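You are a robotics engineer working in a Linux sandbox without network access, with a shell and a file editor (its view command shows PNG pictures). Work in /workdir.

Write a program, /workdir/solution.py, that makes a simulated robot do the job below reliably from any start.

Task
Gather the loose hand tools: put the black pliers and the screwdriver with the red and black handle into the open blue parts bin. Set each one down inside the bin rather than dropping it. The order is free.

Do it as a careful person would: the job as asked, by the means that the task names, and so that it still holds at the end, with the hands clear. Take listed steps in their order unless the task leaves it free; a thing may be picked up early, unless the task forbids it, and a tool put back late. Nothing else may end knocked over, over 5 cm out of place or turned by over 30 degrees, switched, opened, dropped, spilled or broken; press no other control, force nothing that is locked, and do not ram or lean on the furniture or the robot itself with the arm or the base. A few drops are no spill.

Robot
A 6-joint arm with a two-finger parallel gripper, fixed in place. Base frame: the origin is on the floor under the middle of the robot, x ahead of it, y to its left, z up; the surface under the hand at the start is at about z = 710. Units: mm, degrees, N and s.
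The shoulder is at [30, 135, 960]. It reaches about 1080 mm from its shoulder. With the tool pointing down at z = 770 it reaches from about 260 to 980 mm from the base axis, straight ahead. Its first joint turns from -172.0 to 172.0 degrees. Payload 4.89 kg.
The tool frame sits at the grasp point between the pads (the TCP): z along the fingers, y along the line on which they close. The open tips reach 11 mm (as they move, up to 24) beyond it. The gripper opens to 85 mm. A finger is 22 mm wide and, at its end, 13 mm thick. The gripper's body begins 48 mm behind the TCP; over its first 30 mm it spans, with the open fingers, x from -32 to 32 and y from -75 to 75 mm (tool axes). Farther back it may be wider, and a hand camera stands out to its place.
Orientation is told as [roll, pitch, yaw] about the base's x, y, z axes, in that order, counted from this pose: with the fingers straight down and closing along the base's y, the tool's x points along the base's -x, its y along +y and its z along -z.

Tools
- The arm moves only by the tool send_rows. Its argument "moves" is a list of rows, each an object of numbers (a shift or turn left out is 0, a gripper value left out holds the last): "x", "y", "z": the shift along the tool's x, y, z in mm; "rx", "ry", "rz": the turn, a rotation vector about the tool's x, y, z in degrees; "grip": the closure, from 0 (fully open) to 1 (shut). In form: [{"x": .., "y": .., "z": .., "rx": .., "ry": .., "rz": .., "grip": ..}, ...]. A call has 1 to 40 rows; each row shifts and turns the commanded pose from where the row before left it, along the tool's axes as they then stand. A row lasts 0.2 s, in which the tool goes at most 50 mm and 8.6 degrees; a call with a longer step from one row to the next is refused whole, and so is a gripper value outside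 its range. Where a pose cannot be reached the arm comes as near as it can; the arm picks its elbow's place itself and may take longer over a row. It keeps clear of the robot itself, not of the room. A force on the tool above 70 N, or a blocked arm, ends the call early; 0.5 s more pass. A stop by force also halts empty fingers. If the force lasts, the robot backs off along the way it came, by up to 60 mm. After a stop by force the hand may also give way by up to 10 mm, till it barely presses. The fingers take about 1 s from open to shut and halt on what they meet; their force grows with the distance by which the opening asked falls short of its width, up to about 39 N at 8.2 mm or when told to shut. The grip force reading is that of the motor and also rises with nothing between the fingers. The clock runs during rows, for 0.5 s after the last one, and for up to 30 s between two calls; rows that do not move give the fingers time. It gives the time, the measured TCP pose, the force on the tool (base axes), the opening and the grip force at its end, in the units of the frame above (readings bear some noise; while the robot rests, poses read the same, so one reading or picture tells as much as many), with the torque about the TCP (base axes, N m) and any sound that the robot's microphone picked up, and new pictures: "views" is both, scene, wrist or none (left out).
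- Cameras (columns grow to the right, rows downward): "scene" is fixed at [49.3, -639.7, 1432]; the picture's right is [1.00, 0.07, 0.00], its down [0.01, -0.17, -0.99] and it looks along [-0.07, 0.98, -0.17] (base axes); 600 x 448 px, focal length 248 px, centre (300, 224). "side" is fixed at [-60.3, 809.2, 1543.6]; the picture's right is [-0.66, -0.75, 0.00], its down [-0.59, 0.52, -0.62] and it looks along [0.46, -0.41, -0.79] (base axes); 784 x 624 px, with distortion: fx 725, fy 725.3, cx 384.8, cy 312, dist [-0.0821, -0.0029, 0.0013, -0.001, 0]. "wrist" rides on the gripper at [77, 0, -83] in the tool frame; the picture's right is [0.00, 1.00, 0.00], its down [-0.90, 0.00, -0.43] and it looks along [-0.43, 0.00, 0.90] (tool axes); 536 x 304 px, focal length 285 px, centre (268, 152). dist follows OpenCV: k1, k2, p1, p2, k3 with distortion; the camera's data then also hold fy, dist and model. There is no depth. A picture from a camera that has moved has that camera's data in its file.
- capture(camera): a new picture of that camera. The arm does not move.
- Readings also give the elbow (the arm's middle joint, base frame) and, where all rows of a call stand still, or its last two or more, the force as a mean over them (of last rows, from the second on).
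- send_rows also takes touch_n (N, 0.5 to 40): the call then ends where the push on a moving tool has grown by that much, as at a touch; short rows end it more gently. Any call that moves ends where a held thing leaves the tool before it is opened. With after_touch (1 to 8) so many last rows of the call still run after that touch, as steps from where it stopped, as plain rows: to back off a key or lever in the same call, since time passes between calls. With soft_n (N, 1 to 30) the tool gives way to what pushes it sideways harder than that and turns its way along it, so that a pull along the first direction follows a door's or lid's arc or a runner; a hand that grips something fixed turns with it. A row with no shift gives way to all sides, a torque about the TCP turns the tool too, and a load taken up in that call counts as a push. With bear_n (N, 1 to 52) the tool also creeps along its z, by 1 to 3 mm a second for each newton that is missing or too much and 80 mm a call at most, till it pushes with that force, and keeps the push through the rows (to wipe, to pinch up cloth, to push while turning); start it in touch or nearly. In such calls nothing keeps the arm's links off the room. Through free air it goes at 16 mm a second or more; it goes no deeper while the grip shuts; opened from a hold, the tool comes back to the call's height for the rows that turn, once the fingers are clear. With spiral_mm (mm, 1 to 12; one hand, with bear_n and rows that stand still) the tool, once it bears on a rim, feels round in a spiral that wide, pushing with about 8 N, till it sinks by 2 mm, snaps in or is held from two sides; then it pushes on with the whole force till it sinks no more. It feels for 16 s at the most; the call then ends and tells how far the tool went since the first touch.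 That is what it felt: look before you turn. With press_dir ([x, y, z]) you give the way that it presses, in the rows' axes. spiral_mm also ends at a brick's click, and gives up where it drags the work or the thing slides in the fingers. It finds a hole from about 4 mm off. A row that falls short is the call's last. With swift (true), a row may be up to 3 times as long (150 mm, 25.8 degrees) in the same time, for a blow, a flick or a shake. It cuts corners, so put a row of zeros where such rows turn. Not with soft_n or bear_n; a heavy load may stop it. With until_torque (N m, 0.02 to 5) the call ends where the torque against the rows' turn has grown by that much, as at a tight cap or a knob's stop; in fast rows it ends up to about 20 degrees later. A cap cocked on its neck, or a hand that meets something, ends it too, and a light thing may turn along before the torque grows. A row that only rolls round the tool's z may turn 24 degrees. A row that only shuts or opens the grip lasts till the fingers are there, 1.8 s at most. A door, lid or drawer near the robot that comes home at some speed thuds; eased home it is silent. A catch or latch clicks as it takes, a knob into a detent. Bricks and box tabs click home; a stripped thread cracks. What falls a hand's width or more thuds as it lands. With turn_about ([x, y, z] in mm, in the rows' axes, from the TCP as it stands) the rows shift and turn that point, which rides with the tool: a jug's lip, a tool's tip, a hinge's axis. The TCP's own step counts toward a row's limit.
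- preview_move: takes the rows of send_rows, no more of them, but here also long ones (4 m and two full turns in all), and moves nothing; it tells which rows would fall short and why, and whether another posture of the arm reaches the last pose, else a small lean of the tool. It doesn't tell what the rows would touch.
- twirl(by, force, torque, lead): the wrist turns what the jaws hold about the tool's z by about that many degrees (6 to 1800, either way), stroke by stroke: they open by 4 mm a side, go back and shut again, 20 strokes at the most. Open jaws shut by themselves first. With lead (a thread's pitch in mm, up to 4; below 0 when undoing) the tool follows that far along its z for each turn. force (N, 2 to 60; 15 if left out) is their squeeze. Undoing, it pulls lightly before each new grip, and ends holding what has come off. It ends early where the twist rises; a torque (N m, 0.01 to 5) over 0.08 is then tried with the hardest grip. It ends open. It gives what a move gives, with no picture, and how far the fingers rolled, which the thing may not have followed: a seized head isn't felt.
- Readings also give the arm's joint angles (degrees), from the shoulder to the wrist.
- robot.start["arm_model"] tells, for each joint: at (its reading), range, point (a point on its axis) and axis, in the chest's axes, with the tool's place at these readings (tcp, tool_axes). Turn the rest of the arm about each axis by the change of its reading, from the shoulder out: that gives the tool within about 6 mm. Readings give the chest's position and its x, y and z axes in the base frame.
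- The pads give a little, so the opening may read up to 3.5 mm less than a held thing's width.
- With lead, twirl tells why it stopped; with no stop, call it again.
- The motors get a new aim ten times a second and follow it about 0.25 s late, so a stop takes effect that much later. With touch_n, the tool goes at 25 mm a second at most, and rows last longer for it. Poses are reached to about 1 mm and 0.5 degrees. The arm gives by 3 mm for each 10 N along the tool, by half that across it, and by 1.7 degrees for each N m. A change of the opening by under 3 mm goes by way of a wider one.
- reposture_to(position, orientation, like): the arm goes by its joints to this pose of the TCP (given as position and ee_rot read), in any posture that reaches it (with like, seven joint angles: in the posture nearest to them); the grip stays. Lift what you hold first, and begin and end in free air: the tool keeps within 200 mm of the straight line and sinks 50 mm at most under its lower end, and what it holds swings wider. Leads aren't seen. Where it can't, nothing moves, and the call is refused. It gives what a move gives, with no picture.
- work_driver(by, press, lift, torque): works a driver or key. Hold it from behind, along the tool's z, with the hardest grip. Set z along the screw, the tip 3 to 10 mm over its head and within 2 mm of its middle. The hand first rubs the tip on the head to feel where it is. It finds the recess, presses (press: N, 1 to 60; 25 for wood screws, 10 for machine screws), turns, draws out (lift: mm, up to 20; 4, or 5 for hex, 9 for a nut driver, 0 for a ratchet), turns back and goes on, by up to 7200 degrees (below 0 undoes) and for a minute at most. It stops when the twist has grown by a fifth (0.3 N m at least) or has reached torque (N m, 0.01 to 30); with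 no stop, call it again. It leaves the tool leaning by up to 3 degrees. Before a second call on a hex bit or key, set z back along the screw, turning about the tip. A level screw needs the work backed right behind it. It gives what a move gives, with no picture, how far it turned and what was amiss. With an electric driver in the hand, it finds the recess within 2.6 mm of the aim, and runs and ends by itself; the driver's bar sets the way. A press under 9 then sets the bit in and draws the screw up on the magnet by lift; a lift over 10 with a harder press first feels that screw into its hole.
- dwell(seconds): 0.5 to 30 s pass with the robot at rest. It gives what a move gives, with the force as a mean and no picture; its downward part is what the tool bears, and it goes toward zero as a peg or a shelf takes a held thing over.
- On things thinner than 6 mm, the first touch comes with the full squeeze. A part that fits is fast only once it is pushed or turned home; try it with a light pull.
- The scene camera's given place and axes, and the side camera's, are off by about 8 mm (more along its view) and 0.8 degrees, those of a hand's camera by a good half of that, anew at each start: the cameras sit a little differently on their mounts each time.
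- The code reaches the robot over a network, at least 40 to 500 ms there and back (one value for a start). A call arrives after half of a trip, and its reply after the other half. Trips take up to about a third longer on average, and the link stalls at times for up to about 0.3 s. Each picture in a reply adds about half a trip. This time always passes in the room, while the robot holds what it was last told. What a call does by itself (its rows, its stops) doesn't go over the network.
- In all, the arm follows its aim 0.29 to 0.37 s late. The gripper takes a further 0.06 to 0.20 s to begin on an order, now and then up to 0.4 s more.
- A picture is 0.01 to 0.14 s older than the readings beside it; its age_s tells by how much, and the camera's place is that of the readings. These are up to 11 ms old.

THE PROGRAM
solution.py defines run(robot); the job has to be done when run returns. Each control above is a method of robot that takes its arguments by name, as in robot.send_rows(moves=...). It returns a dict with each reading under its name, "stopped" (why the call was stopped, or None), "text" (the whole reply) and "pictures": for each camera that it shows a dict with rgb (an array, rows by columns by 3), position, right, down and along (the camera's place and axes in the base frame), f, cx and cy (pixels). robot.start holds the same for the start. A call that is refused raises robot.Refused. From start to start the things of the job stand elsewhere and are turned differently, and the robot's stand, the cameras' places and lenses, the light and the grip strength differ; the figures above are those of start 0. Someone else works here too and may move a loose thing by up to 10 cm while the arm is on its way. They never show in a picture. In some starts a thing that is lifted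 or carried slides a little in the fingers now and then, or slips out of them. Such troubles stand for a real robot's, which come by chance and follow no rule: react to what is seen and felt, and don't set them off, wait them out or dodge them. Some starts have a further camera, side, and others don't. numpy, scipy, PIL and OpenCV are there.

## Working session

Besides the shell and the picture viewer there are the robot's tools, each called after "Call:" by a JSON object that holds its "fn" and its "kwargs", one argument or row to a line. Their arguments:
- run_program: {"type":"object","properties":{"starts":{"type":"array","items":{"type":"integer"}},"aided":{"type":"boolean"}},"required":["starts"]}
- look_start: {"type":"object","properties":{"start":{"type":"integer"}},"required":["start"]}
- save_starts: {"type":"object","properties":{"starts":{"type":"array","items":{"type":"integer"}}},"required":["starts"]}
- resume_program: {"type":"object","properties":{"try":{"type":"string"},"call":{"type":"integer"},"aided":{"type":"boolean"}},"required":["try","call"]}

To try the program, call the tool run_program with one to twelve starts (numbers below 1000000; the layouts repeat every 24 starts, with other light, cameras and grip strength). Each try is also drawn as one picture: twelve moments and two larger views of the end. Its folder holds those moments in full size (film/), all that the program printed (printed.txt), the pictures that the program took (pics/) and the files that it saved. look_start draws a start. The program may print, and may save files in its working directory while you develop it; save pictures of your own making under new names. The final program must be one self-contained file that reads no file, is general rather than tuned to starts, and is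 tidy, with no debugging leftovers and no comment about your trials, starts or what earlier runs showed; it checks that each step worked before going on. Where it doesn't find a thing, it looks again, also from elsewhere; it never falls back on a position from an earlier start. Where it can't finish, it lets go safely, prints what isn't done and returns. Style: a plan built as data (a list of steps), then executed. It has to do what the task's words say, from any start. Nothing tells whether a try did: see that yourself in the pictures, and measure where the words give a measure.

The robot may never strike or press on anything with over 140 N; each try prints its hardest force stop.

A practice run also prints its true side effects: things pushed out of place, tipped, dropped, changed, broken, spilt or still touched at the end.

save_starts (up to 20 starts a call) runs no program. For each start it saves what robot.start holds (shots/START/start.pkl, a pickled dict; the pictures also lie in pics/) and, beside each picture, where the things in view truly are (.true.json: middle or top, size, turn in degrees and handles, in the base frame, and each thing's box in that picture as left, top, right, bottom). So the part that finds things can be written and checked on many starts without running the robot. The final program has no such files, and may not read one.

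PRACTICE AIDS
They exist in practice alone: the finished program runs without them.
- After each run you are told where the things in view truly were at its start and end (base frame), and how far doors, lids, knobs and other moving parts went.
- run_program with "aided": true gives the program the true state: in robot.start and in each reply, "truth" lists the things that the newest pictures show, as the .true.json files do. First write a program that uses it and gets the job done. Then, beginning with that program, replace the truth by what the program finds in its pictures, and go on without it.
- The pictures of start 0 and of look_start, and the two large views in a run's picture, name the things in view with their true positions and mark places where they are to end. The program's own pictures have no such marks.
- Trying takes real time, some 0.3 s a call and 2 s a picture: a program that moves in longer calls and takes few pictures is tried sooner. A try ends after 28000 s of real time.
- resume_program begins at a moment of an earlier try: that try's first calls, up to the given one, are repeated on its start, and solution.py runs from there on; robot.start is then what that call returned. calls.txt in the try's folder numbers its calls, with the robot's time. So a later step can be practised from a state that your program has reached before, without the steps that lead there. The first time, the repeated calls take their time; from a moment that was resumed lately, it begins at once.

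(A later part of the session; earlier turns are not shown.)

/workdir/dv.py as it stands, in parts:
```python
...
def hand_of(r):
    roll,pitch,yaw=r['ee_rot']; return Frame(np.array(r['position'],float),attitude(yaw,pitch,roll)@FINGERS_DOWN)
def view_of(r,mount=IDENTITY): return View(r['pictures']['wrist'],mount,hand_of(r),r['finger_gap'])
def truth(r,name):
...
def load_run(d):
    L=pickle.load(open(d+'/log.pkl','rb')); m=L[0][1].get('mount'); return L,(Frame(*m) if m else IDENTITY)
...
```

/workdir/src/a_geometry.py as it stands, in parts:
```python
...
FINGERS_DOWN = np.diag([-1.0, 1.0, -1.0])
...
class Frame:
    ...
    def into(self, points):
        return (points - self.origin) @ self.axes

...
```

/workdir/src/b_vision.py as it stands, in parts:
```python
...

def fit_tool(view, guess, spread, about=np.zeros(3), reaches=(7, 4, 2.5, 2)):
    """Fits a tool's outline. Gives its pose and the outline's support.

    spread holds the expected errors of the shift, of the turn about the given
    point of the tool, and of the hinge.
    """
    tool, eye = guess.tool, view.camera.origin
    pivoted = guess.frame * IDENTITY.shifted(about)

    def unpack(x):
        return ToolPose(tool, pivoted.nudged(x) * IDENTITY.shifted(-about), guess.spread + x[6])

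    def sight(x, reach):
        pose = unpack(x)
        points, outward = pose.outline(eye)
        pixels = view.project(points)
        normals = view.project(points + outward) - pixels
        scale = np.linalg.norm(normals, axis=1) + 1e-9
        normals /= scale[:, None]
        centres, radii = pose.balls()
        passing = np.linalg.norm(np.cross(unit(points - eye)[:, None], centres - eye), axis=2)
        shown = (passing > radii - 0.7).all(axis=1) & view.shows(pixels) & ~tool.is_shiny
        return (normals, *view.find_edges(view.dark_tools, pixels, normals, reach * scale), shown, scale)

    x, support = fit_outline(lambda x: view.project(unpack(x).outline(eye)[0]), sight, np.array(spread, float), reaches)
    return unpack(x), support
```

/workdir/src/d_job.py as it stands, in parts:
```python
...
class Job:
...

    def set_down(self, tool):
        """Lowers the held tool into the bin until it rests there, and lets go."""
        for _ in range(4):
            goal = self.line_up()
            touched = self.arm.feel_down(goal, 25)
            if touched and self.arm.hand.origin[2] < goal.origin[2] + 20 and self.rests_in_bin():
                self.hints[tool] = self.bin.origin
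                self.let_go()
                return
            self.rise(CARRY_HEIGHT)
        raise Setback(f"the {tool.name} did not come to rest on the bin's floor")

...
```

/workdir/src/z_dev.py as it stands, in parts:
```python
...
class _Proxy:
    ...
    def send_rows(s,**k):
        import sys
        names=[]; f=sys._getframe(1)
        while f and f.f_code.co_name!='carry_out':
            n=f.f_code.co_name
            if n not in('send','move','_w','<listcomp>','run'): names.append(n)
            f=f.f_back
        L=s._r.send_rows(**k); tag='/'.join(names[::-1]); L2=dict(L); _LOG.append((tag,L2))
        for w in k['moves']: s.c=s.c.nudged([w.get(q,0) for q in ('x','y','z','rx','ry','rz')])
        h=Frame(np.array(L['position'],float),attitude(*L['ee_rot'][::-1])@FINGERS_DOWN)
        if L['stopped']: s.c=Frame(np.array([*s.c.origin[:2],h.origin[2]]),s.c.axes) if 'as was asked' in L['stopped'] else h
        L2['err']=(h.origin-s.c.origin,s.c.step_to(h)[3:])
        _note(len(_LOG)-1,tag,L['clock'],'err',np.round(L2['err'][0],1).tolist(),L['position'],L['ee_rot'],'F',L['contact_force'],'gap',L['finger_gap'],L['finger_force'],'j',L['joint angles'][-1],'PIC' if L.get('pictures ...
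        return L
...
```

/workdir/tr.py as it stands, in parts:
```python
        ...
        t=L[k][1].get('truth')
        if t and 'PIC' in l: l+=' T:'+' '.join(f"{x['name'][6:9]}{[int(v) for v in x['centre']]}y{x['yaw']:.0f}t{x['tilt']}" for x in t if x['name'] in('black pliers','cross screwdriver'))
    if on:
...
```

```bash
cd /workdir; cat > ev.py <<'E'
from dv import *
# all pick/place calls with truth in the hand frame
for d in sys.argv[1:]:
    L,m=load_run('runs/'+d); print('==',d)
    for k,(tag,r) in enumerate(L):
        if not tag.startswith(('pick_up','set_down','recover')): continue
        if not (r.get('pictures') or r['stopped'] or 'set_gap' in tag): continue
        h=hand_of(r); s=''
        for t in r.get('truth',[]):
            if t['name'] in('black pliers','cross screwdriver'):
                q=FINGERS_DOWN@h.into(np.array(t['centre']))
                if np.linalg.norm(q)<220: s+=f" {t['name'][6:9]} in hand {np.round(q).astype(int).tolist()} z{t['centre'][2]:.0f} t{t['tilt']}"
        st=r['stopped'] or ''; st='TOUCH' if 'asked' in st else ('LEFT'+st[14:18] if 'left the' in st else st[:40])
        fits=[x[1] for x in r.get('dbg',[]) if x[0]=='fit_tool']
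        best=max(fits,key=lambda x:float(x.split('sup ')[1][:4])) if fits else ''
        print(k,tag[-22:],'z',round(r['position'][2]),np.round(r['ee_rot'][:2]).astype(int).tolist(),'gap',r['finger_gap'],round(r['finger_force']),st,s,'|',best[best.find('sup'):].replace(', ',','))
E
python ev.py 008_start1 008_start7 008_start18 | cut -c1-190
```

```text
== 008_start1
16 pick_up z 764 [0, 0] gap 56.2 0   pli in hand [0, 6, -47] z717 t0 | sup 0.81 inhand [-0.7,-0.3,-44.8] [0.1,-0.5,-0.3]
19 pick_up/feel_down z 730 [0, -1] gap 56.2 0 TOUCH  pli in hand [1, 6, -13] z717 t0 | 
20 pick_up z 733 [0, -1] gap 56.2 0   pli in hand [0, 7, -16] z717 t0 | sup 0.86 inhand [-0.9,0.3,-14.3] [0.2,1.0,0.3]
21 pick_up/set_gap z 733 [0, -1] gap 46.5 22   pli in hand [0, 7, -16] z717 t0 | 
22 pick_up z 884 [0, -1] gap 45.8 21   pli in hand [-3, 7, -17] z867 t2 | sup 0.82 inhand [-4.1,0.1,-15.5] [0.7,2.2,-0.1]
23 set_down/line_up z 889 [1, 3] gap 0.0 13 LEFT 11:  pli in hand [-31, 19, -114] z778 t42 | 
110 pick_up z 782 [0, 0] gap 48.5 0   scr in hand [-52, 0, -56] z725 t0 | sup 0.93 inhand [-52.6,-1.4,-56.0] [0.2,0.7,179.1]
113 pick_up/feel_down z 732 [0, -1] gap 48.5 0 TOUCH  scr in hand [-48, 2, -6] z725 t0 | 
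114 pick_up z 738 [0, -1] gap 48.5 0   scr in hand [-48, 2, -12] z725 t0 | sup 0.99 inhand [-46.8,1.1,-10.0] [0.2,0.1,179.1]
115 pick_up/set_gap z 738 [0, -1] gap 33.4 22   scr in hand [-48, 1, -12] z725 t0 | 
116 pick_up z 848 [0, -1] gap 0.2 13 LEFT 10:  scr in hand [-43, 16, -125] z722 t101 | 
121 pick_up z 780 [0, 0] gap 48.4 0   scr in hand [-52, 4, -58] z722 t101 | sup 1.00 inhand [-48.9,-0.0,-59.1] [-0.1,0.7,-179.9]
124 pick_up/feel_down z 732 [0, -1] gap 48.4 0 TOUCH  scr in hand [-51, 4, -9] z722 t101 | 
125 pick_up z 738 [0, -1] gap 48.4 0   scr in hand [-52, 5, -15] z722 t101 | sup 1.00 inhand [-49.1,0.2,-15.5] [-0.1,0.4,-179.8]
126 pick_up/set_gap z 738 [0, -1] gap 29.6 22   scr in hand [-52, 5, -15] z722 t101 | 
127 pick_up z 827 [0, -1] gap 0.0 17 LEFT 8:   scr in hand [-50, 7, -104] z722 t101 | 
132 pick_up z 782 [0, 0] gap 48.0 0   scr in hand [-50, 4, -60] z722 t101 | sup 0.99 inhand [-46.4,0.3,-60.3] [-0.2,0.5,-179.7]
135 pick_up/feel_down z 732 [0, -1] gap 48.0 0 TOUCH  scr in hand [-53, 4, -9] z722 t101 | 
136 pick_up z 738 [0, -1] gap 48.0 0   scr in hand [-52, 3, -15] z722 t101 | sup 1.00 inhand [-48.6,-1.0,-14.6] [-0.3,0.2,179.9]
137 pick_up/set_gap z 738 [0, -1] gap 29.7 21   scr in hand [-52, 4, -15] z722 t101 | 
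138 pick_up z 854 [0, -1] gap 0.1 18 LEFT 10:  scr in hand [-50, 6, -131] z722 t101 | 
143 pick_up z 778 [0, -1] gap 48.1 0   scr in hand [-53, 4, -56] z722 t101 | sup 1.00 inhand [-49.3,-0.1,-56.4] [0.1,0.4,179.9]
146 pick_up/feel_down z 732 [0, -1] gap 48.3 0 TOUCH  scr in hand [-51, 4, -8] z722 t101 | 
147 pick_up z 739 [0, -1] gap 48.3 0   scr in hand [-52, 3, -16] z722 t101 | sup 1.00 inhand [-48.7,-0.4,-16.3] [0.0,0.1,180.0]
148 pick_up/set_gap z 739 [0, -1] gap 29.6 22   scr in hand [-51, 4, -16] z722 t101 | 
149 pick_up z 885 [0, -1] gap 0.3 16 LEFT 12:  scr in hand [-46, -66, -166] z718 t157 | 
154 pick_up z 783 [0, 0] gap 48.4 0   scr in hand [-52, -3, -65] z718 t157 | sup 0.90 inhand [-54.2,-1.8,-57.1] [0.1,1.1,-180.0]
157 pick_up/feel_down z 732 [0, -1] gap 48.4 0 TOUCH  scr in hand [-45, -1, -13] z718 t157 | 
158 pick_up z 739 [0, -1] gap 48.4 0   scr in hand [-46, -1, -20] z718 t157 | sup 0.97 inhand [-45.4,0.2,-10.5] [0.1,0.2,-179.7]
159 pick_up/set_gap z 739 [0, -1] gap 33.9 21   scr in hand [-46, -1, -20] z718 t157 | 
160 pick_up z 886 [0, -1] gap 33.9 22   scr in hand [-46, -1, -20] z865 t157 | sup 0.82 inhand [-45.4,0.2,-10.6] [-0.0,0.1,179.9]
161 set_down/line_up z 887 [0, 0] gap 33.9 22   pli in hand [4, 10, -166] z721 t0 scr in hand [-46, -1, -21] z866 t157 | sup 0.63 inhand [-47.9,1.0,-5.8] [0.1,-3.6,179.3]
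163 set_down/feel_down z 758 [0, -4] gap 32.9 22 TOUCH  pli in hand [-5, 8, -36] z721 t0 scr in hand [-46, -1, -18] z737 t162 | 
165 set_down/line_up z 886 [0, -4] gap 32.9 22   pli in hand [-13, 8, -164] z721 t0 scr in hand [-47, -1, -18] z865 t162 | sup 0.64 inhand [-49.5,-0.4,-2.3] [0.0,-7.0,-179.1]
167 set_down/feel_down z 757 [0, -7] gap 32.9 22 TOUCH  pli in hand [-10, 7, -35] z721 t0 scr in hand [-46, -2, -15] z737 t162 | 
169 set_down/line_up z 885 [0, -7] gap 32.9 21   pli in hand [-24, 7, -163] z721 t0 scr in hand [-46, -2, -15] z865 t162 | sup 0.61 inhand [-50.8,-0.2,7.7] [0.2,-16.3,-179.7]
170 set_down/line_up z 886 [0, -23] gap 32.9 22   pli in hand [-151, -9, -115] z721 t0 scr in hand [-46, -2, -15] z854 t151 | sup 0.86 inhand [-46.8,-1.4,-2.6] [-0.0,-5.9,-178.7]
173 set_down/feel_down z 741 [0, -13] gap 32.0 22 TOUCH  pli in hand [-85, -28, -1] z721 t0 scr in hand [-45, -2, -4] z727 t169 | 
174 down/rests_in_bin/view z 741 [0, -13] gap 32.0 22   pli in hand [-85, -28, -1] z721 t0 scr in hand [-45, -2, -4] z727 t169 | sup 0.67 inhand [-45.3,-2.2,7.7] [-0.1,-17.8,-178.2]
175 et_down/let_go/set_gap z 741 [0, -13] gap 39.1 0   pli in hand [-85, -28, -1] z721 t0 scr in hand [-45, -2, -4] z727 t169 | 
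== 008_start7
17 pick_up z 764 [0, 0] gap 56.4 0   pli in hand [1, 7, -47] z717 t0 | sup 0.87 inhand [0.0,0.5,-44.0] [0.2,-0.8,0.0]
20 pick_up/feel_down z 730 [0, -1] gap 56.4 0 TOUCH  pli in hand [0, 7, -13] z717 t0 | 
21 pick_up z 733 [0, -1] gap 56.4 0   pli in hand [1, 6, -16] z717 t0 | sup 0.84 inhand [-0.9,-0.5,-13.1] [0.4,0.8,0.1]
22 pick_up/set_gap z 733 [0, -1] gap 46.8 40   pli in hand [1, 6, -16] z717 t0 | 
23 pick_up z 811 [0, -1] gap 0.0 29 LEFT 8:   pli in hand [-2, 6, -94] z717 t0 | 
33 pick_up z 762 [0, 0] gap 56.2 0   pli in hand [1, 8, -45] z717 t0 | sup 0.87 inhand [-0.6,1.0,-43.0] [0.0,-0.6,0.2]
36 pick_up/feel_down z 730 [0, -1] gap 56.2 0 TOUCH  pli in hand [2, 6, -13] z717 t0 | 
37 pick_up z 732 [0, -1] gap 56.2 0   pli in hand [0, 7, -15] z717 t0 | sup 0.84 inhand [-3.9,0.1,-11.9] [0.3,0.4,0.3]
38 pick_up/set_gap z 732 [0, -1] gap 46.5 40   pli in hand [0, 7, -15] z717 t0 | 
39 pick_up z 831 [0, -1] gap 0.0 30 LEFT 9:   pli in hand [-4, 2, -114] z717 t0 | 
49 pick_up z 761 [0, 0] gap 56.4 0   pli in hand [0, 8, -44] z717 t0 | sup 0.84 inhand [-1.0,0.7,-41.7] [0.2,-0.5,-0.2]
52 pick_up/feel_down z 730 [0, 0] gap 56.4 0 TOUCH  pli in hand [0, 8, -13] z717 t0 | 
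53 pick_up z 733 [0, 0] gap 56.4 0   pli in hand [0, 8, -16] z717 t0 | sup 0.86 inhand [0.4,0.5,-14.0] [0.1,1.1,0.4]
54 pick_up/set_gap z 733 [0, 0] gap 46.9 40   pli in hand [1, 7, -16] z717 t0 | 
55 pick_up z 887 [0, 0] gap 46.0 39   pli in hand [-2, 7, -17] z870 t3 | sup 0.79 inhand [-1.5,-0.3,-16.0] [0.0,5.2,0.1]
56 set_down/line_up z 885 [0, -5] gap 46.0 37   pli in hand [-3, 6, -16] z868 t8 | sup 0.77 inhand [-3.1,-0.4,-14.5] [-1.7,7.4,0.3]
59 set_down/feel_down z 741 [-3, -8] gap 46.0 37 TOUCH  pli in hand [-3, 7, -18] z723 t10 | 
60 down/rests_in_bin/view z 741 [-3, -8] gap 46.0 38   pli in hand [-3, 7, -18] z723 t10 | sup 0.86 inhand [-4.2,-0.9,-15.6] [-2.3,8.0,-0.9]
61 et_down/let_go/set_gap z 741 [-3, -8] gap 53.5 0   pli in hand [-4, 7, -20] z721 t0 | 
72 pick_up z 784 [0, -15] gap 48.2 0   scr in hand [-57, 4, -46] z725 t0 | sup 0.96 inhand [-57.6,4.3,-43.7] [0.2,-15.1,-179.9]
75 pick_up/feel_down z 733 [0, -15] gap 48.2 0 TOUCH  scr in hand [-42, -2, 3] z725 t0 | 
76 pick_up z 740 [0, -15] gap 48.2 0   scr in hand [-46, 0, -4] z725 t0 | sup 0.99 inhand [-47.5,0.4,0.3] [0.1,-15.1,180.0]
77 pick_up/set_gap z 740 [0, -15] gap 33.8 41   scr in hand [-46, 0, -4] z725 t0 | 
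78 pick_up z 886 [0, -15] gap 33.8 41   scr in hand [-45, -1, -3] z871 t0 | sup 0.78 inhand [-46.7,0.2,-0.9] [0.0,-15.0,179.9]
79 set_down/line_up z 886 [16, -21] gap 33.0 41   pli in hand [-101, -69, -123] z721 t0 scr in hand [-46, -1, -4] z865 t13 | sup 0.76 inhand [-48.2,-0.4,1.1] [0.1,-15.3,179.6]
82 set_down/feel_down z 746 [16, -22] gap 33.0 40 TOUCH  pli in hand [-54, -31, 4] z721 t0 scr in hand [-44, 1, 1] z730 t11 | 
83 down/rests_in_bin/view z 746 [16, -22] gap 33.0 40   pli in hand [-55, -31, 4] z721 t0 scr in hand [-44, 1, 0] z730 t11 | sup 0.82 inhand [-47.3,0.9,7.2] [0.3,-21.1,178.9]
84 et_down/let_go/set_gap z 746 [16, -22] gap 39.6 0   pli in hand [-55, -32, 4] z721 t0 scr in hand [-44, 4, -1] z729 t0 | 
== 008_start18
13 pick_up z 763 [0, 0] gap 56.2 0   pli in hand [-1, 7, -46] z717 t0 | sup 0.85 inhand [-4.2,1.0,-41.6] [0.1,-1.9,0.2]
16 pick_up/feel_down z 730 [0, -2] gap 56.2 0 TOUCH  pli in hand [3, 5, -13] z717 t0 | 
17 pick_up z 733 [0, -2] gap 56.2 0   pli in hand [4, 7, -17] z717 t0 | sup 0.86 inhand [-0.2,0.6,-13.1] [0.1,1.0,0.2]
18 pick_up/set_gap z 734 [0, -2] gap 47.2 36   pli in hand [4, 7, -17] z717 t0 | 
19 pick_up z 885 [0, -2] gap 47.2 37   pli in hand [3, 7, -16] z869 t0 | sup 0.82 inhand [3.1,0.4,-14.8] [-0.1,4.5,0.1]
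20 set_down/line_up z 886 [-15, 2] gap 46.3 35   pli in hand [0, 7, -17] z868 t13 | sup 0.89 inhand [-1.7,-0.0,-14.0] [-0.9,5.5,0.4]
23 set_down/feel_down z 743 [-14, 2] gap 46.3 35 TOUCH  pli in hand [0, 7, -17] z725 t12 | 
24 down/rests_in_bin/view z 743 [-14, 2] gap 46.3 35   pli in hand [0, 7, -17] z725 t12 | sup 0.88 inhand [-1.8,-0.1,-14.3] [0.3,4.9,0.1]
25 et_down/let_go/set_gap z 743 [-14, 2] gap 53.2 0   pli in hand [-1, 6, -21] z721 t0 | 
36 pick_up z 782 [0, 0] gap 48.4 0   scr in hand [-52, 1, -57] z725 t0 | sup 0.90 inhand [-54.7,0.7,-56.1] [-0.1,1.1,179.7]
39 pick_up/feel_down z 732 [0, -1] gap 48.4 0 TOUCH  scr in hand [-45, 0, -6] z725 t0 | 
40 pick_up z 738 [0, -1] gap 48.4 0   scr in hand [-45, -1, -13] z725 t0 | sup 0.96 inhand [-44.6,-0.6,-10.9] [-0.1,0.3,-179.7]
41 pick_up/set_gap z 739 [0, -1] gap 33.1 36   scr in hand [-45, -1, -13] z725 t0 | 
42 pick_up z 886 [0, -1] gap 33.1 37   scr in hand [-45, -1, -13] z872 t0 | sup 0.78 inhand [-43.6,-0.4,-10.2] [0.0,0.2,-179.7]
43 set_down/line_up z 885 [0, 0] gap 0.0 28 LEFT 40:  pli in hand [0, -93, -164] z721 t0 scr in hand [-38, 81, -167] z718 t172 | 
48 pick_up z 785 [0, -20] gap 46.7 0   pli in hand [29, -155, -79] z721 t0 scr in hand [-49, 1, -53] z718 t173 | sup 0.89 inhand [-50.1,1.0,-44.6] [-0.1,-19.1,-179.9]
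51 pick_up/feel_down z 734 [0, -21] gap 46.7 0 TOUCH  pli in hand [51, -157, -34] z721 t0 scr in hand [-26, 0, -7] z718 t173 | 
52 pick_up z 741 [0, -21] gap 46.7 0   pli in hand [48, -156, -41] z721 t0 scr in hand [-29, 1, -14] z718 t173 | sup 1.00 inhand [-30.4,0.8,-3.1] [-0.1,-20.3,179.8]
53 pick_up/set_gap z 742 [0, -21] gap 30.5 37   pli in hand [48, -156, -41] z721 t0 scr in hand [-29, 1, -14] z718 t173 | 
54 pick_up z 885 [0, -21] gap 30.5 37   scr in hand [-30, 0, -15] z860 t173 | sup 0.69 inhand [-28.1,-0.0,-9.5] [-0.2,-12.3,-177.9]
55 set_down/line_up z 886 [0, 2] gap 30.5 37   pli in hand [-17, -32, -165] z721 t0 scr in hand [-30, 0, -15] z872 t164 | sup 0.60 inhand [-28.8,0.8,-8.7] [0.1,-12.7,-180.0]
57 set_down/feel_down z 765 [0, 1] gap 30.5 37 TOUCH  pli in hand [-23, -27, -45] z721 t0 scr in hand [-30, 1, -17] z749 t167 | 
58 down/rests_in_bin/view z 765 [0, 1] gap 30.5 37   pli in hand [-23, -27, -45] z721 t0 scr in hand [-30, 1, -16] z750 t167 | sup 0.79 inhand [-31.1,0.3,-6.0] [0.2,-18.6,179.3]
60 set_down/line_up z 886 [-10, -18] gap 30.5 36   pli in hand [-82, 54, -139] z721 t0 scr in hand [-30, 1, -17] z860 t166 | sup 0.43 inhand [-31.3,1.2,-5.4] [0.1,-17.9,179.6]
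61 recover/recover z 886 [0, -21] gap 0.0 30 LEFT 23:  scr in hand [-81, 108, -140] z725 t0 | 
71 pick_up z 781 [0, 0] gap 48.7 0   scr in hand [-51, 0, -56] z725 t0 | sup 0.90 inhand [-53.3,0.2,-55.1] [0.0,1.1,179.6]
74 pick_up/feel_down z 732 [0, -2] gap 48.7 0 TOUCH  scr in hand [-46, 0, -5] z725 t0 | 
75 pick_up z 739 [0, -2] gap 48.7 0   scr in hand [-46, 0, -13] z725 t0 | sup 1.00 inhand [-44.7,0.4,-10.4] [0.1,-0.3,179.9]
76 pick_up/set_gap z 739 [0, -2] gap 33.5 37   scr in hand [-46, 0, -13] z725 t0 | 
77 pick_up z 885 [0, -2] gap 0.0 30 LEFT 12:  scr in hand [-72, -77, -158] z725 t43 | 
87 pick_up z 784 [0, -10] gap 48.4 0   pli in hand [116, -126, -85] z721 t0 scr in hand [-58, -2, -49] z725 t43 | sup 0.85 inhand [-61.4,0.3,-44.7] [-0.2,-7.7,-179.6]
90 pick_up/feel_down z 733 [0, -13] gap 48.4 0 TOUCH  pli in hand [130, -129, -42] z721 t0 scr in hand [-41, -3, 1] z725 t43 | 
91 pick_up z 740 [0, -13] gap 48.4 0   pli in hand [129, -127, -49] z721 t0 scr in hand [-43, -1, -6] z725 t43 | sup 0.97 inhand [-43.3,1.4,0.3] [0.1,-9.6,179.7]
92 pick_up/set_gap z 740 [0, -13] gap 33.9 36   pli in hand [129, -127, -49] z721 t0 scr in hand [-42, -2, -6] z725 t42 | 
93 pick_up z 886 [0, -13] gap 33.9 37   scr in hand [-42, -3, -5] z871 t42 | sup 0.49 inhand [-42.3,0.7,1.7] [0.6,-18.3,177.6]
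95 over/recover/feel_down z 839 [0, -13] gap 33.9 37 TOUCH  scr in hand [-43, -2, -8] z821 t43 | 
96 recover/let_go/set_gap z 839 [0, -13] gap 40.6 0   scr in hand [-72, 34, -108] z718 t159 | 
105 pick_up z 783 [0, 0] gap 48.0 0   scr in hand [-51, -2, -65] z718 t157 | sup 0.90 inhand [-52.3,-1.3,-57.5] [0.3,0.6,179.7]
108 pick_up/feel_down z 732 [0, -1] gap 48.0 0 TOUCH  scr in hand [-46, 0, -13] z718 t157 | 
109 pick_up z 739 [0, -1] gap 48.0 0   scr in hand [-47, -1, -20] z718 t157 | sup 1.00 inhand [-45.6,0.3,-10.9] [0.3,0.0,179.9]
110 pick_up/set_gap z 739 [0, -1] gap 33.7 37   scr in hand [-47, 0, -20] z718 t157 | 
111 pick_up z 886 [0, -1] gap 33.7 37   scr in hand [-46, -1, -21] z864 t157 | sup 0.81 inhand [-45.1,0.3,-11.8] [0.1,1.4,-179.4]
112 set_down/line_up z 886 [0, 1] gap 33.7 37   pli in hand [-30, -30, -166] z721 t0 scr in hand [-47, 0, -20] z867 t157 | sup 0.82 inhand [-46.7,0.8,-8.2] [0.1,-2.1,179.4]
115 set_down/feel_down z 744 [10, 5] gap 33.7 37 TOUCH  pli in hand [-33, -44, -19] z721 t0 scr in hand [-46, -1, -20] z728 t168 | 
116 down/rests_in_bin/view z 744 [10, 5] gap 33.7 37   pli in hand [-33, -44, -19] z721 t0 scr in hand [-47, -1, -20] z728 t168 | sup 0.89 inhand [-47.8,0.2,-5.0] [0.1,-4.6,179.6]
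117 et_down/let_go/set_gap z 744 [10, 5] gap 40.6 0   pli in hand [-33, -43, -19] z721 t0 scr in hand [-47, -3, -26] z722 t173 | 
122 pick_up z 794 [-14, 10] gap 19.6 0   pli in hand [27, 32, -63] z721 t0 scr in hand [14, 71, -54] z722 t173 | sup 0.71 inhand [19.7,24.4,-46.8] [12.5,-23.7,-8.2]
```

```bash
cd /workdir && ls && cat make.sh && cat src/a_geometry.py
```

```text
binfit0.py
dv.py
ev.py
make.sh
meas.py
mont.py
motion_dev.py
old_experiment.py
pics
runs
shots
show.py
solution.py
src
start0
t1.py
t2.py
t3.py
tab.py
tr.py
v
x0.pkl
#!/bin/bash
cd /workdir
if [ "$1" = clean ]; then cat src/[a-y]_*.py > solution.py; else cat src/[a-y]_*.py src/z_dev.py > solution.py; fi
python -c "import ast;ast.parse(open('solution.py').read())" && wc -l solution.py
"""Gather the pliers and the screwdriver into the blue parts bin.

The wrist camera finds the bin, is calibrated on the bin's rim, and then finds
each tool. The tool is taken off the table, measured in the hand, lowered into
the bin until it touches, let go and looked at once more. Units are mm,
degrees and N.
"""
import functools
import itertools
import math
from dataclasses import dataclass, replace

import cv2
import numpy as np
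from scipy import fft
from scipy.ndimage import binary_fill_holes, gaussian_filter1d, map_coordinates
from scipy.optimize import least_squares
from scipy.spatial.transform import Rotation


class Setback(Exception):
    """A step did not work; its stage may be tried again."""


# ---------------------------------------------------------------- geometry

UP = np.array([0.0, 0.0, 1.0])
FINGERS_DOWN = np.diag([-1.0, 1.0, -1.0])


def heading(angle):
    return np.array([math.cos(math.radians(angle)), math.sin(math.radians(angle)), 0.0])


def direction_of(vector):
    return math.degrees(math.atan2(vector[1], vector[0]))


def wrap(angle):
    return (angle + 180) % 360 - 180


def unit(vectors):
    return vectors / np.linalg.norm(vectors, axis=-1, keepdims=True)


def turn(vector):
    return Rotation.from_rotvec(vector, degrees=True).as_matrix()


def attitude(yaw, pitch=0.0, roll=0.0):
    return Rotation.from_euler("xyz", [roll, pitch, yaw], degrees=True).as_matrix()


@dataclass(frozen=True, eq=False)
class Frame:
    """A pose: an origin, and three axes as the columns of a matrix."""

    origin: np.ndarray
    axes: np.ndarray

    def out(self, points):
        return self.origin + points @ self.axes.T

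    def into(self, points):
        return (points - self.origin) @ self.axes

    def __mul__(self, other):
        return Frame(self.out(other.origin), self.axes @ other.axes)

    def inverse(self):
        return Frame(self.into(np.zeros(3)), self.axes.T)

    def shifted(self, shift):
        return Frame(self.origin + shift, self.axes)

    def at_height(self, z):
        return self.shifted((z - self.origin[2]) * UP)

    def nudged(self, change):
        """Shifted by change[:3] and turned by change[3:6], in its own axes."""
        return self * Frame(np.asarray(change[:3], float), turn(change[3:6]))

    def step_to(self, other):
        """The change for which nudged gives the other frame."""
        step = self.inverse() * other
        return np.concatenate([step.origin, Rotation.from_matrix(step.axes).as_rotvec(degrees=True)])

    def is_near(self, other, distance, angle):
        step = self.step_to(other)
        return np.linalg.norm(step[:3]) <= distance and np.linalg.norm(step[3:]) <= angle

    @property
    def yaw(self):
        return direction_of(self.axes[:, 0])


IDENTITY = Frame(np.zeros(3), np.eye(3))

# ------------------------------------------------------------ arm and hand

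SHOULDER = np.array([60.0, 0.0, 960.0])  # where the first two joint axes meet
WRIST_OFFSET = 134  # of the wrist, sideways from the plane of the arm
WRIST_LINK = 100
HAND_LENGTH = 242
ARM_STRETCH = (230, 807)
WRIST_ROLL_LIMIT = 169
FULL_GAP = 85
FINGER_THICKNESS = 13
CAMERA_IN_HAND = np.array([77.0, 0.0, -83.0])


def azimuth_of(position):
    return direction_of(position - SHOULDER)


def posture(hand):
    """The arm's bearing, its stretch and the last joint's angle for a hand pose."""
    side_axis, fingers = hand.axes[:, 0], hand.axes[:, 2]
    wrist = hand.origin - HAND_LENGTH * fingers - SHOULDER
    radius = max(math.hypot(wrist[0], wrist[1]), WRIST_OFFSET)
    bearing = direction_of(wrist) - math.degrees(math.asin(WRIST_OFFSET / radius))
    left = heading(bearing + 90)
    link = unit(np.cross(left, fingers))
    stretch = np.linalg.norm(wrist - WRIST_OFFSET * left + WRIST_LINK * link)
    roll = math.degrees(math.atan2(-link @ hand.axes[:, 1], link @ side_axis))
    return bearing, stretch, roll


def can_reach(hand):
    _, stretch, roll = posture(hand)
    return ARM_STRETCH[0] <= stretch <= ARM_STRETCH[1] and abs(roll) <= WRIST_ROLL_LIMIT


def tip_reach(gap):
    """How far beyond the TCP the fingers end; they swing on parallel links."""
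    return math.sqrt(57.5 ** 2 - (gap / 2 - 5.5) ** 2) - 33


def fingertips(gap):
    half = gap / 2 + FINGER_THICKNESS
    return np.array([(x, y, tip_reach(gap)) for x in (-11, 11) for y in (-half, half)])


def hand_hull(gap):
    """Points round the fingers, the gripper's body and the camera, in tool axes."""
    sections = [  # z, least x, most x, half width
        (tip_reach(gap), -11, 11, gap / 2 + FINGER_THICKNESS),
        (-38, -14, 14, gap / 2 + 32),
        (-55, -32, 32, 38),
        (-70, -10, 10, 62 + gap / 16),
        (-74, -43, 98, 23),
        (-95, -54, 107, 28),
        (-130, -54, 107, 45),
    ]
    points = []
    for z, back, front, half in sections:
        points += [(x, y, z) for x in np.linspace(back, front, 7) for y in (-half, half)]
        points += [(x, y, z) for x in (back, front) for y in np.linspace(-half, half, 7)[1:-1]]
    return np.array(points)


# --------------------------------------------------------------------- bin
# The bin's frame lies on the table under its middle; x points to its low front.

RIM = np.array([117.4, 75.0, 125.0])  # half length, half width, height
FLOOR = np.array([110.5, 68.0, 4.0])  # inner half length, half width, height
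WALL_SLOPE = 4 / 125
FRONT_HEIGHT = 68
LEDGE_EDGE, LEDGE_HEIGHT = 104, 112  # a ledge juts out from the back wall


def bin_walls():
    """The floor and the four walls, as quadrilaterals."""
    def corner(along, across, height):
        inset = (RIM[2] - height) * 0.04
        return along * (RIM[0] - inset), across * (RIM[1] - inset), height

    ring = [(1, 1), (-1, 1), (-1, -1), (1, -1)]
    tops = [RIM[2], RIM[2], RIM[2], FRONT_HEIGHT]
    walls = [[corner(*a, 0), corner(*b, 0), corner(*b, top), corner(*a, top)]
             for a, b, top in zip(ring, ring[1:] + ring[:1], tops)]
    return np.array(walls + [[corner(*a, 0) for a in ring]])


def bin_rim():
    """Points on the walls' upper outer edges, each with its edge's tangent and outward normal."""
    length, width, height = RIM
    edges = [((10 - length, width, height), (length - 10, width, height)),
             ((length - 10, -width, height), (10 - length, -width, height)),
             ((-length, 10 - width, height), (-length, width - 10, height)),
             ((length, width - 14, FRONT_HEIGHT), (length, 14 - width, FRONT_HEIGHT))]
    points = np.concatenate([np.linspace(a, b, 25) for a, b in edges])
    tangents = np.repeat([unit(np.subtract(b, a)) for a, b in edges], 25, axis=0)
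    return points, tangents, np.cross(UP, tangents)


BIN_WALLS = bin_walls()
RIM_POINTS, RIM_TANGENTS, RIM_NORMALS = bin_rim()


def room_inside(points):
    """The least and the most (x, y) shift at which points can come straight down into the bin."""
    along, across, height = points[points[:, 2] < RIM[2] + 8].T
    side = FLOOR[1] + WALL_SLOPE * height
    end = FLOOR[0] + WALL_SLOPE * height
    back = np.where(height < LEDGE_HEIGHT + 3, LEDGE_EDGE, end)
    front = np.where(height < FRONT_HEIGHT + 8, end, np.inf)
    return (np.array([np.max(-back - along), np.max(-side - across)]),
            np.array([np.min(front - along), np.min(side - across)]))


def clearance_from_bin(points):
    """How far points that come straight down stay from the bin's walls, all inside or all outside."""
    least, most = room_inside(points)
    low = points[points[:, 2] < RIM[2] + 12]
    outside = (np.abs(low[:, :2]) - RIM[:2]).max(axis=1).min()
    return max(outside, min(-least.max(), most.min()))


# ------------------------------------------------------------------- tools
# A tool's frame lies in the middle of its axis; x points to its working end.

@dataclass(frozen=True)
class Grip:
    """A way to hold a tool."""

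    point: tuple  # x, y in the tool's frame
    skew: float  # of the hand against the tool; at 0 the camera is over the handle's end
    width: float
    opening: float  # of the fingers as they come down
    cost: float


@dataclass(frozen=True)
class Limb:
    """A rod of round section, given by (x, y, radius) from end to end."""

    sections: list
    rounding: float  # the radius of the edge at its ends
    side: int = 0  # limbs of the sides 1 and -1 swing apart about the tool's pivot


class Tool:
    """A tool's shape, kept as points from which its outline is drawn for any view."""

    def __init__(self, name, axis_height, tip_clearance, limbs, grips, red=(), shiny=(), pivot=0.0, spreads=(0,)):
        self.name, self.axis_height, self.tip_clearance = name, axis_height, tip_clearance
        self.grips, self.pivot, self.spreads = grips, np.array([pivot, 0, 0]), spreads
        rows = []
        for limb in limbs:
            sections = np.array(limb.sections, float)
            first, last = sections[[0, -1], 0]
            along = np.linspace(first + limb.rounding, last - limb.rounding, int((last - first) / 3))
            across, radius = (np.interp(along, sections[:, 0], sections[:, k]) for k in (1, 2))
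            course, taper = np.arctan(np.gradient(across, along)), np.arctan(-np.gradient(radius, along))
            ball = np.minimum(radius, np.minimum(along - first, last - along))
            for k, section in enumerate(zip(along, across, radius, ball, course)):
                angles = [taper[k], np.pi - taper[k]]
                if k in (0, len(along) - 1):
                    angles += list(np.radians([20, 40, 60, 80, 100, 120, 140, 160]) * (1 if k else -1))
                rows += [(*section, limb.rounding, limb.side, angle, angle == taper[k]) for angle in angles]
        along, across, self.radii, ball, self.course, self.rounding, self.side, self.angle, once = np.array(rows).T
        self.centres = np.column_stack([along, across, np.zeros_like(along)])
        self.once = once > 0  # a section has several outline points; this marks one of them
        self.ball_radii = ball[self.once]
        self.is_red = np.array([any(a <= x <= b for a, b in red) for x in along[self.once]])
        self.is_shiny = np.array([any(a <= x <= b for a, b in shiny) for x in along])

    def spread_by(self, spread):
        """The section's centre and the limb's tangent for each outline point."""
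        swing = -self.side * math.radians(spread) / 2
        x, y, z = (self.centres - self.pivot).T
        cos, sin = np.cos(swing), np.sin(swing)
        centres = self.pivot + np.column_stack([cos * x - sin * y, sin * x + cos * y, z])
        return centres, np.column_stack([np.cos(self.course + swing), np.sin(self.course + swing), z])


@dataclass(frozen=True, eq=False)
class ToolPose:
    """Where a tool is, in some frame, and how far it is spread."""

    tool: Tool
    frame: Frame
    spread: float = 0.0

    def through(self, frame):
        return replace(self, frame=frame * self.frame)

    def balls(self):
        """The centres and radii of balls that fill the tool."""
        return self.frame.out(self.tool.spread_by(self.spread)[0][self.tool.once]), self.tool.ball_radii

    def outline(self, eye):
        """Points on the outline as seen from eye, and their outward normals."""
        tool = self.tool
        centres, tangents = tool.spread_by(self.spread)
        rays, tangents = self.frame.out(centres) - eye, tangents @ self.frame.axes.T
        sideways = unit(np.cross(tangents, rays))
        outward = np.cos(tool.angle)[:, None] * sideways + np.sin(tool.angle)[:, None] * np.cross(unit(rays), sideways)
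        radial = unit(outward - (outward * tangents).sum(axis=1, keepdims=True) * tangents)
        reach = tool.rounding[:, None] * outward + (tool.radii - tool.rounding)[:, None] * radial
        perspective = 1 + 0.5 * tool.radii ** 2 / (rays ** 2).sum(axis=1)
        return eye + rays + perspective[:, None] * reach, outward

    def hull(self):
        centres, radii = self.balls()
        extents = np.column_stack([radii, radii, np.minimum(radii, self.tool.axis_height)])
        return np.concatenate([centres + extents * way for way in (*np.eye(3), *-np.eye(3))])


PLIERS_HANDLE = [(-86, 15.6, 4.6), (-70, 17.4, 5.6), (-55, 19.0, 6.2), (-40, 19.2, 6.4), (-25, 18.4, 6.2),
                 (-10, 16.9, 6.1), (5, 14.2, 6.3), (27, 9.0, 6.8)]
PLIERS = Tool(
    "pliers", axis_height=7, tip_clearance=1.3, pivot=44.3, spreads=(0, 9, 18, 27),
    limbs=[Limb(PLIERS_HANDLE, 1.5, 1), Limb([(x, -y, radius) for x, y, radius in PLIERS_HANDLE], 1.5, -1),
           Limb([(31, 0, 9.5), (44, 0, 12.3), (56, 0, 11.6), (68, 0, 8.6), (86, 0, 3.4)], 3)],
    grips=[Grip((0, 0), 0, 46, 56, 0), Grip((0, 0), 180, 46, 56, 1),
           Grip((-14, 17.4), -6, 13, 20, 2), Grip((-14, -17.4), 6, 13, 20, 2),
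           Grip((-14, 17.4), 174, 13, 20, 3), Grip((-14, -17.4), -174, 13, 20, 3)])
SCREWDRIVER = Tool(
    "screwdriver", axis_height=15.5, tip_clearance=5, red=[(-102, -86), (-20, 2)], shiny=[(2, 87)],
    limbs=[Limb([(-102, 0, 15.6), (-86, 0, 16.0), (-70, 0, 16.2), (-50, 0, 15.3), (-35, 0, 13.5), (-23, 0, 12.2),
                 (-14, 0, 11.6), (-5, 0, 12.1), (2, 0, 12.1)], 6),
           Limb([(2, 0, 3.0), (102, 0, 3.0)], 2.5)],
    grips=[Grip((-48, 0), 180, 32, 48, 0), Grip((-48, 0), 0, 32, 48, 4),
           Grip((-32, 0), 180, 29, 46, 5), Grip((-64, 0), 180, 33, 48, 6)])


def lies_in_bin(pose):
    """Whether a tool, given in the bin's frame, lies low down between the walls."""
    centres, _ = pose.balls()
    return bool((np.abs(centres[:, :2]) < FLOOR[:2] + 4).all() and centres[:, 2].max() < 55)
```

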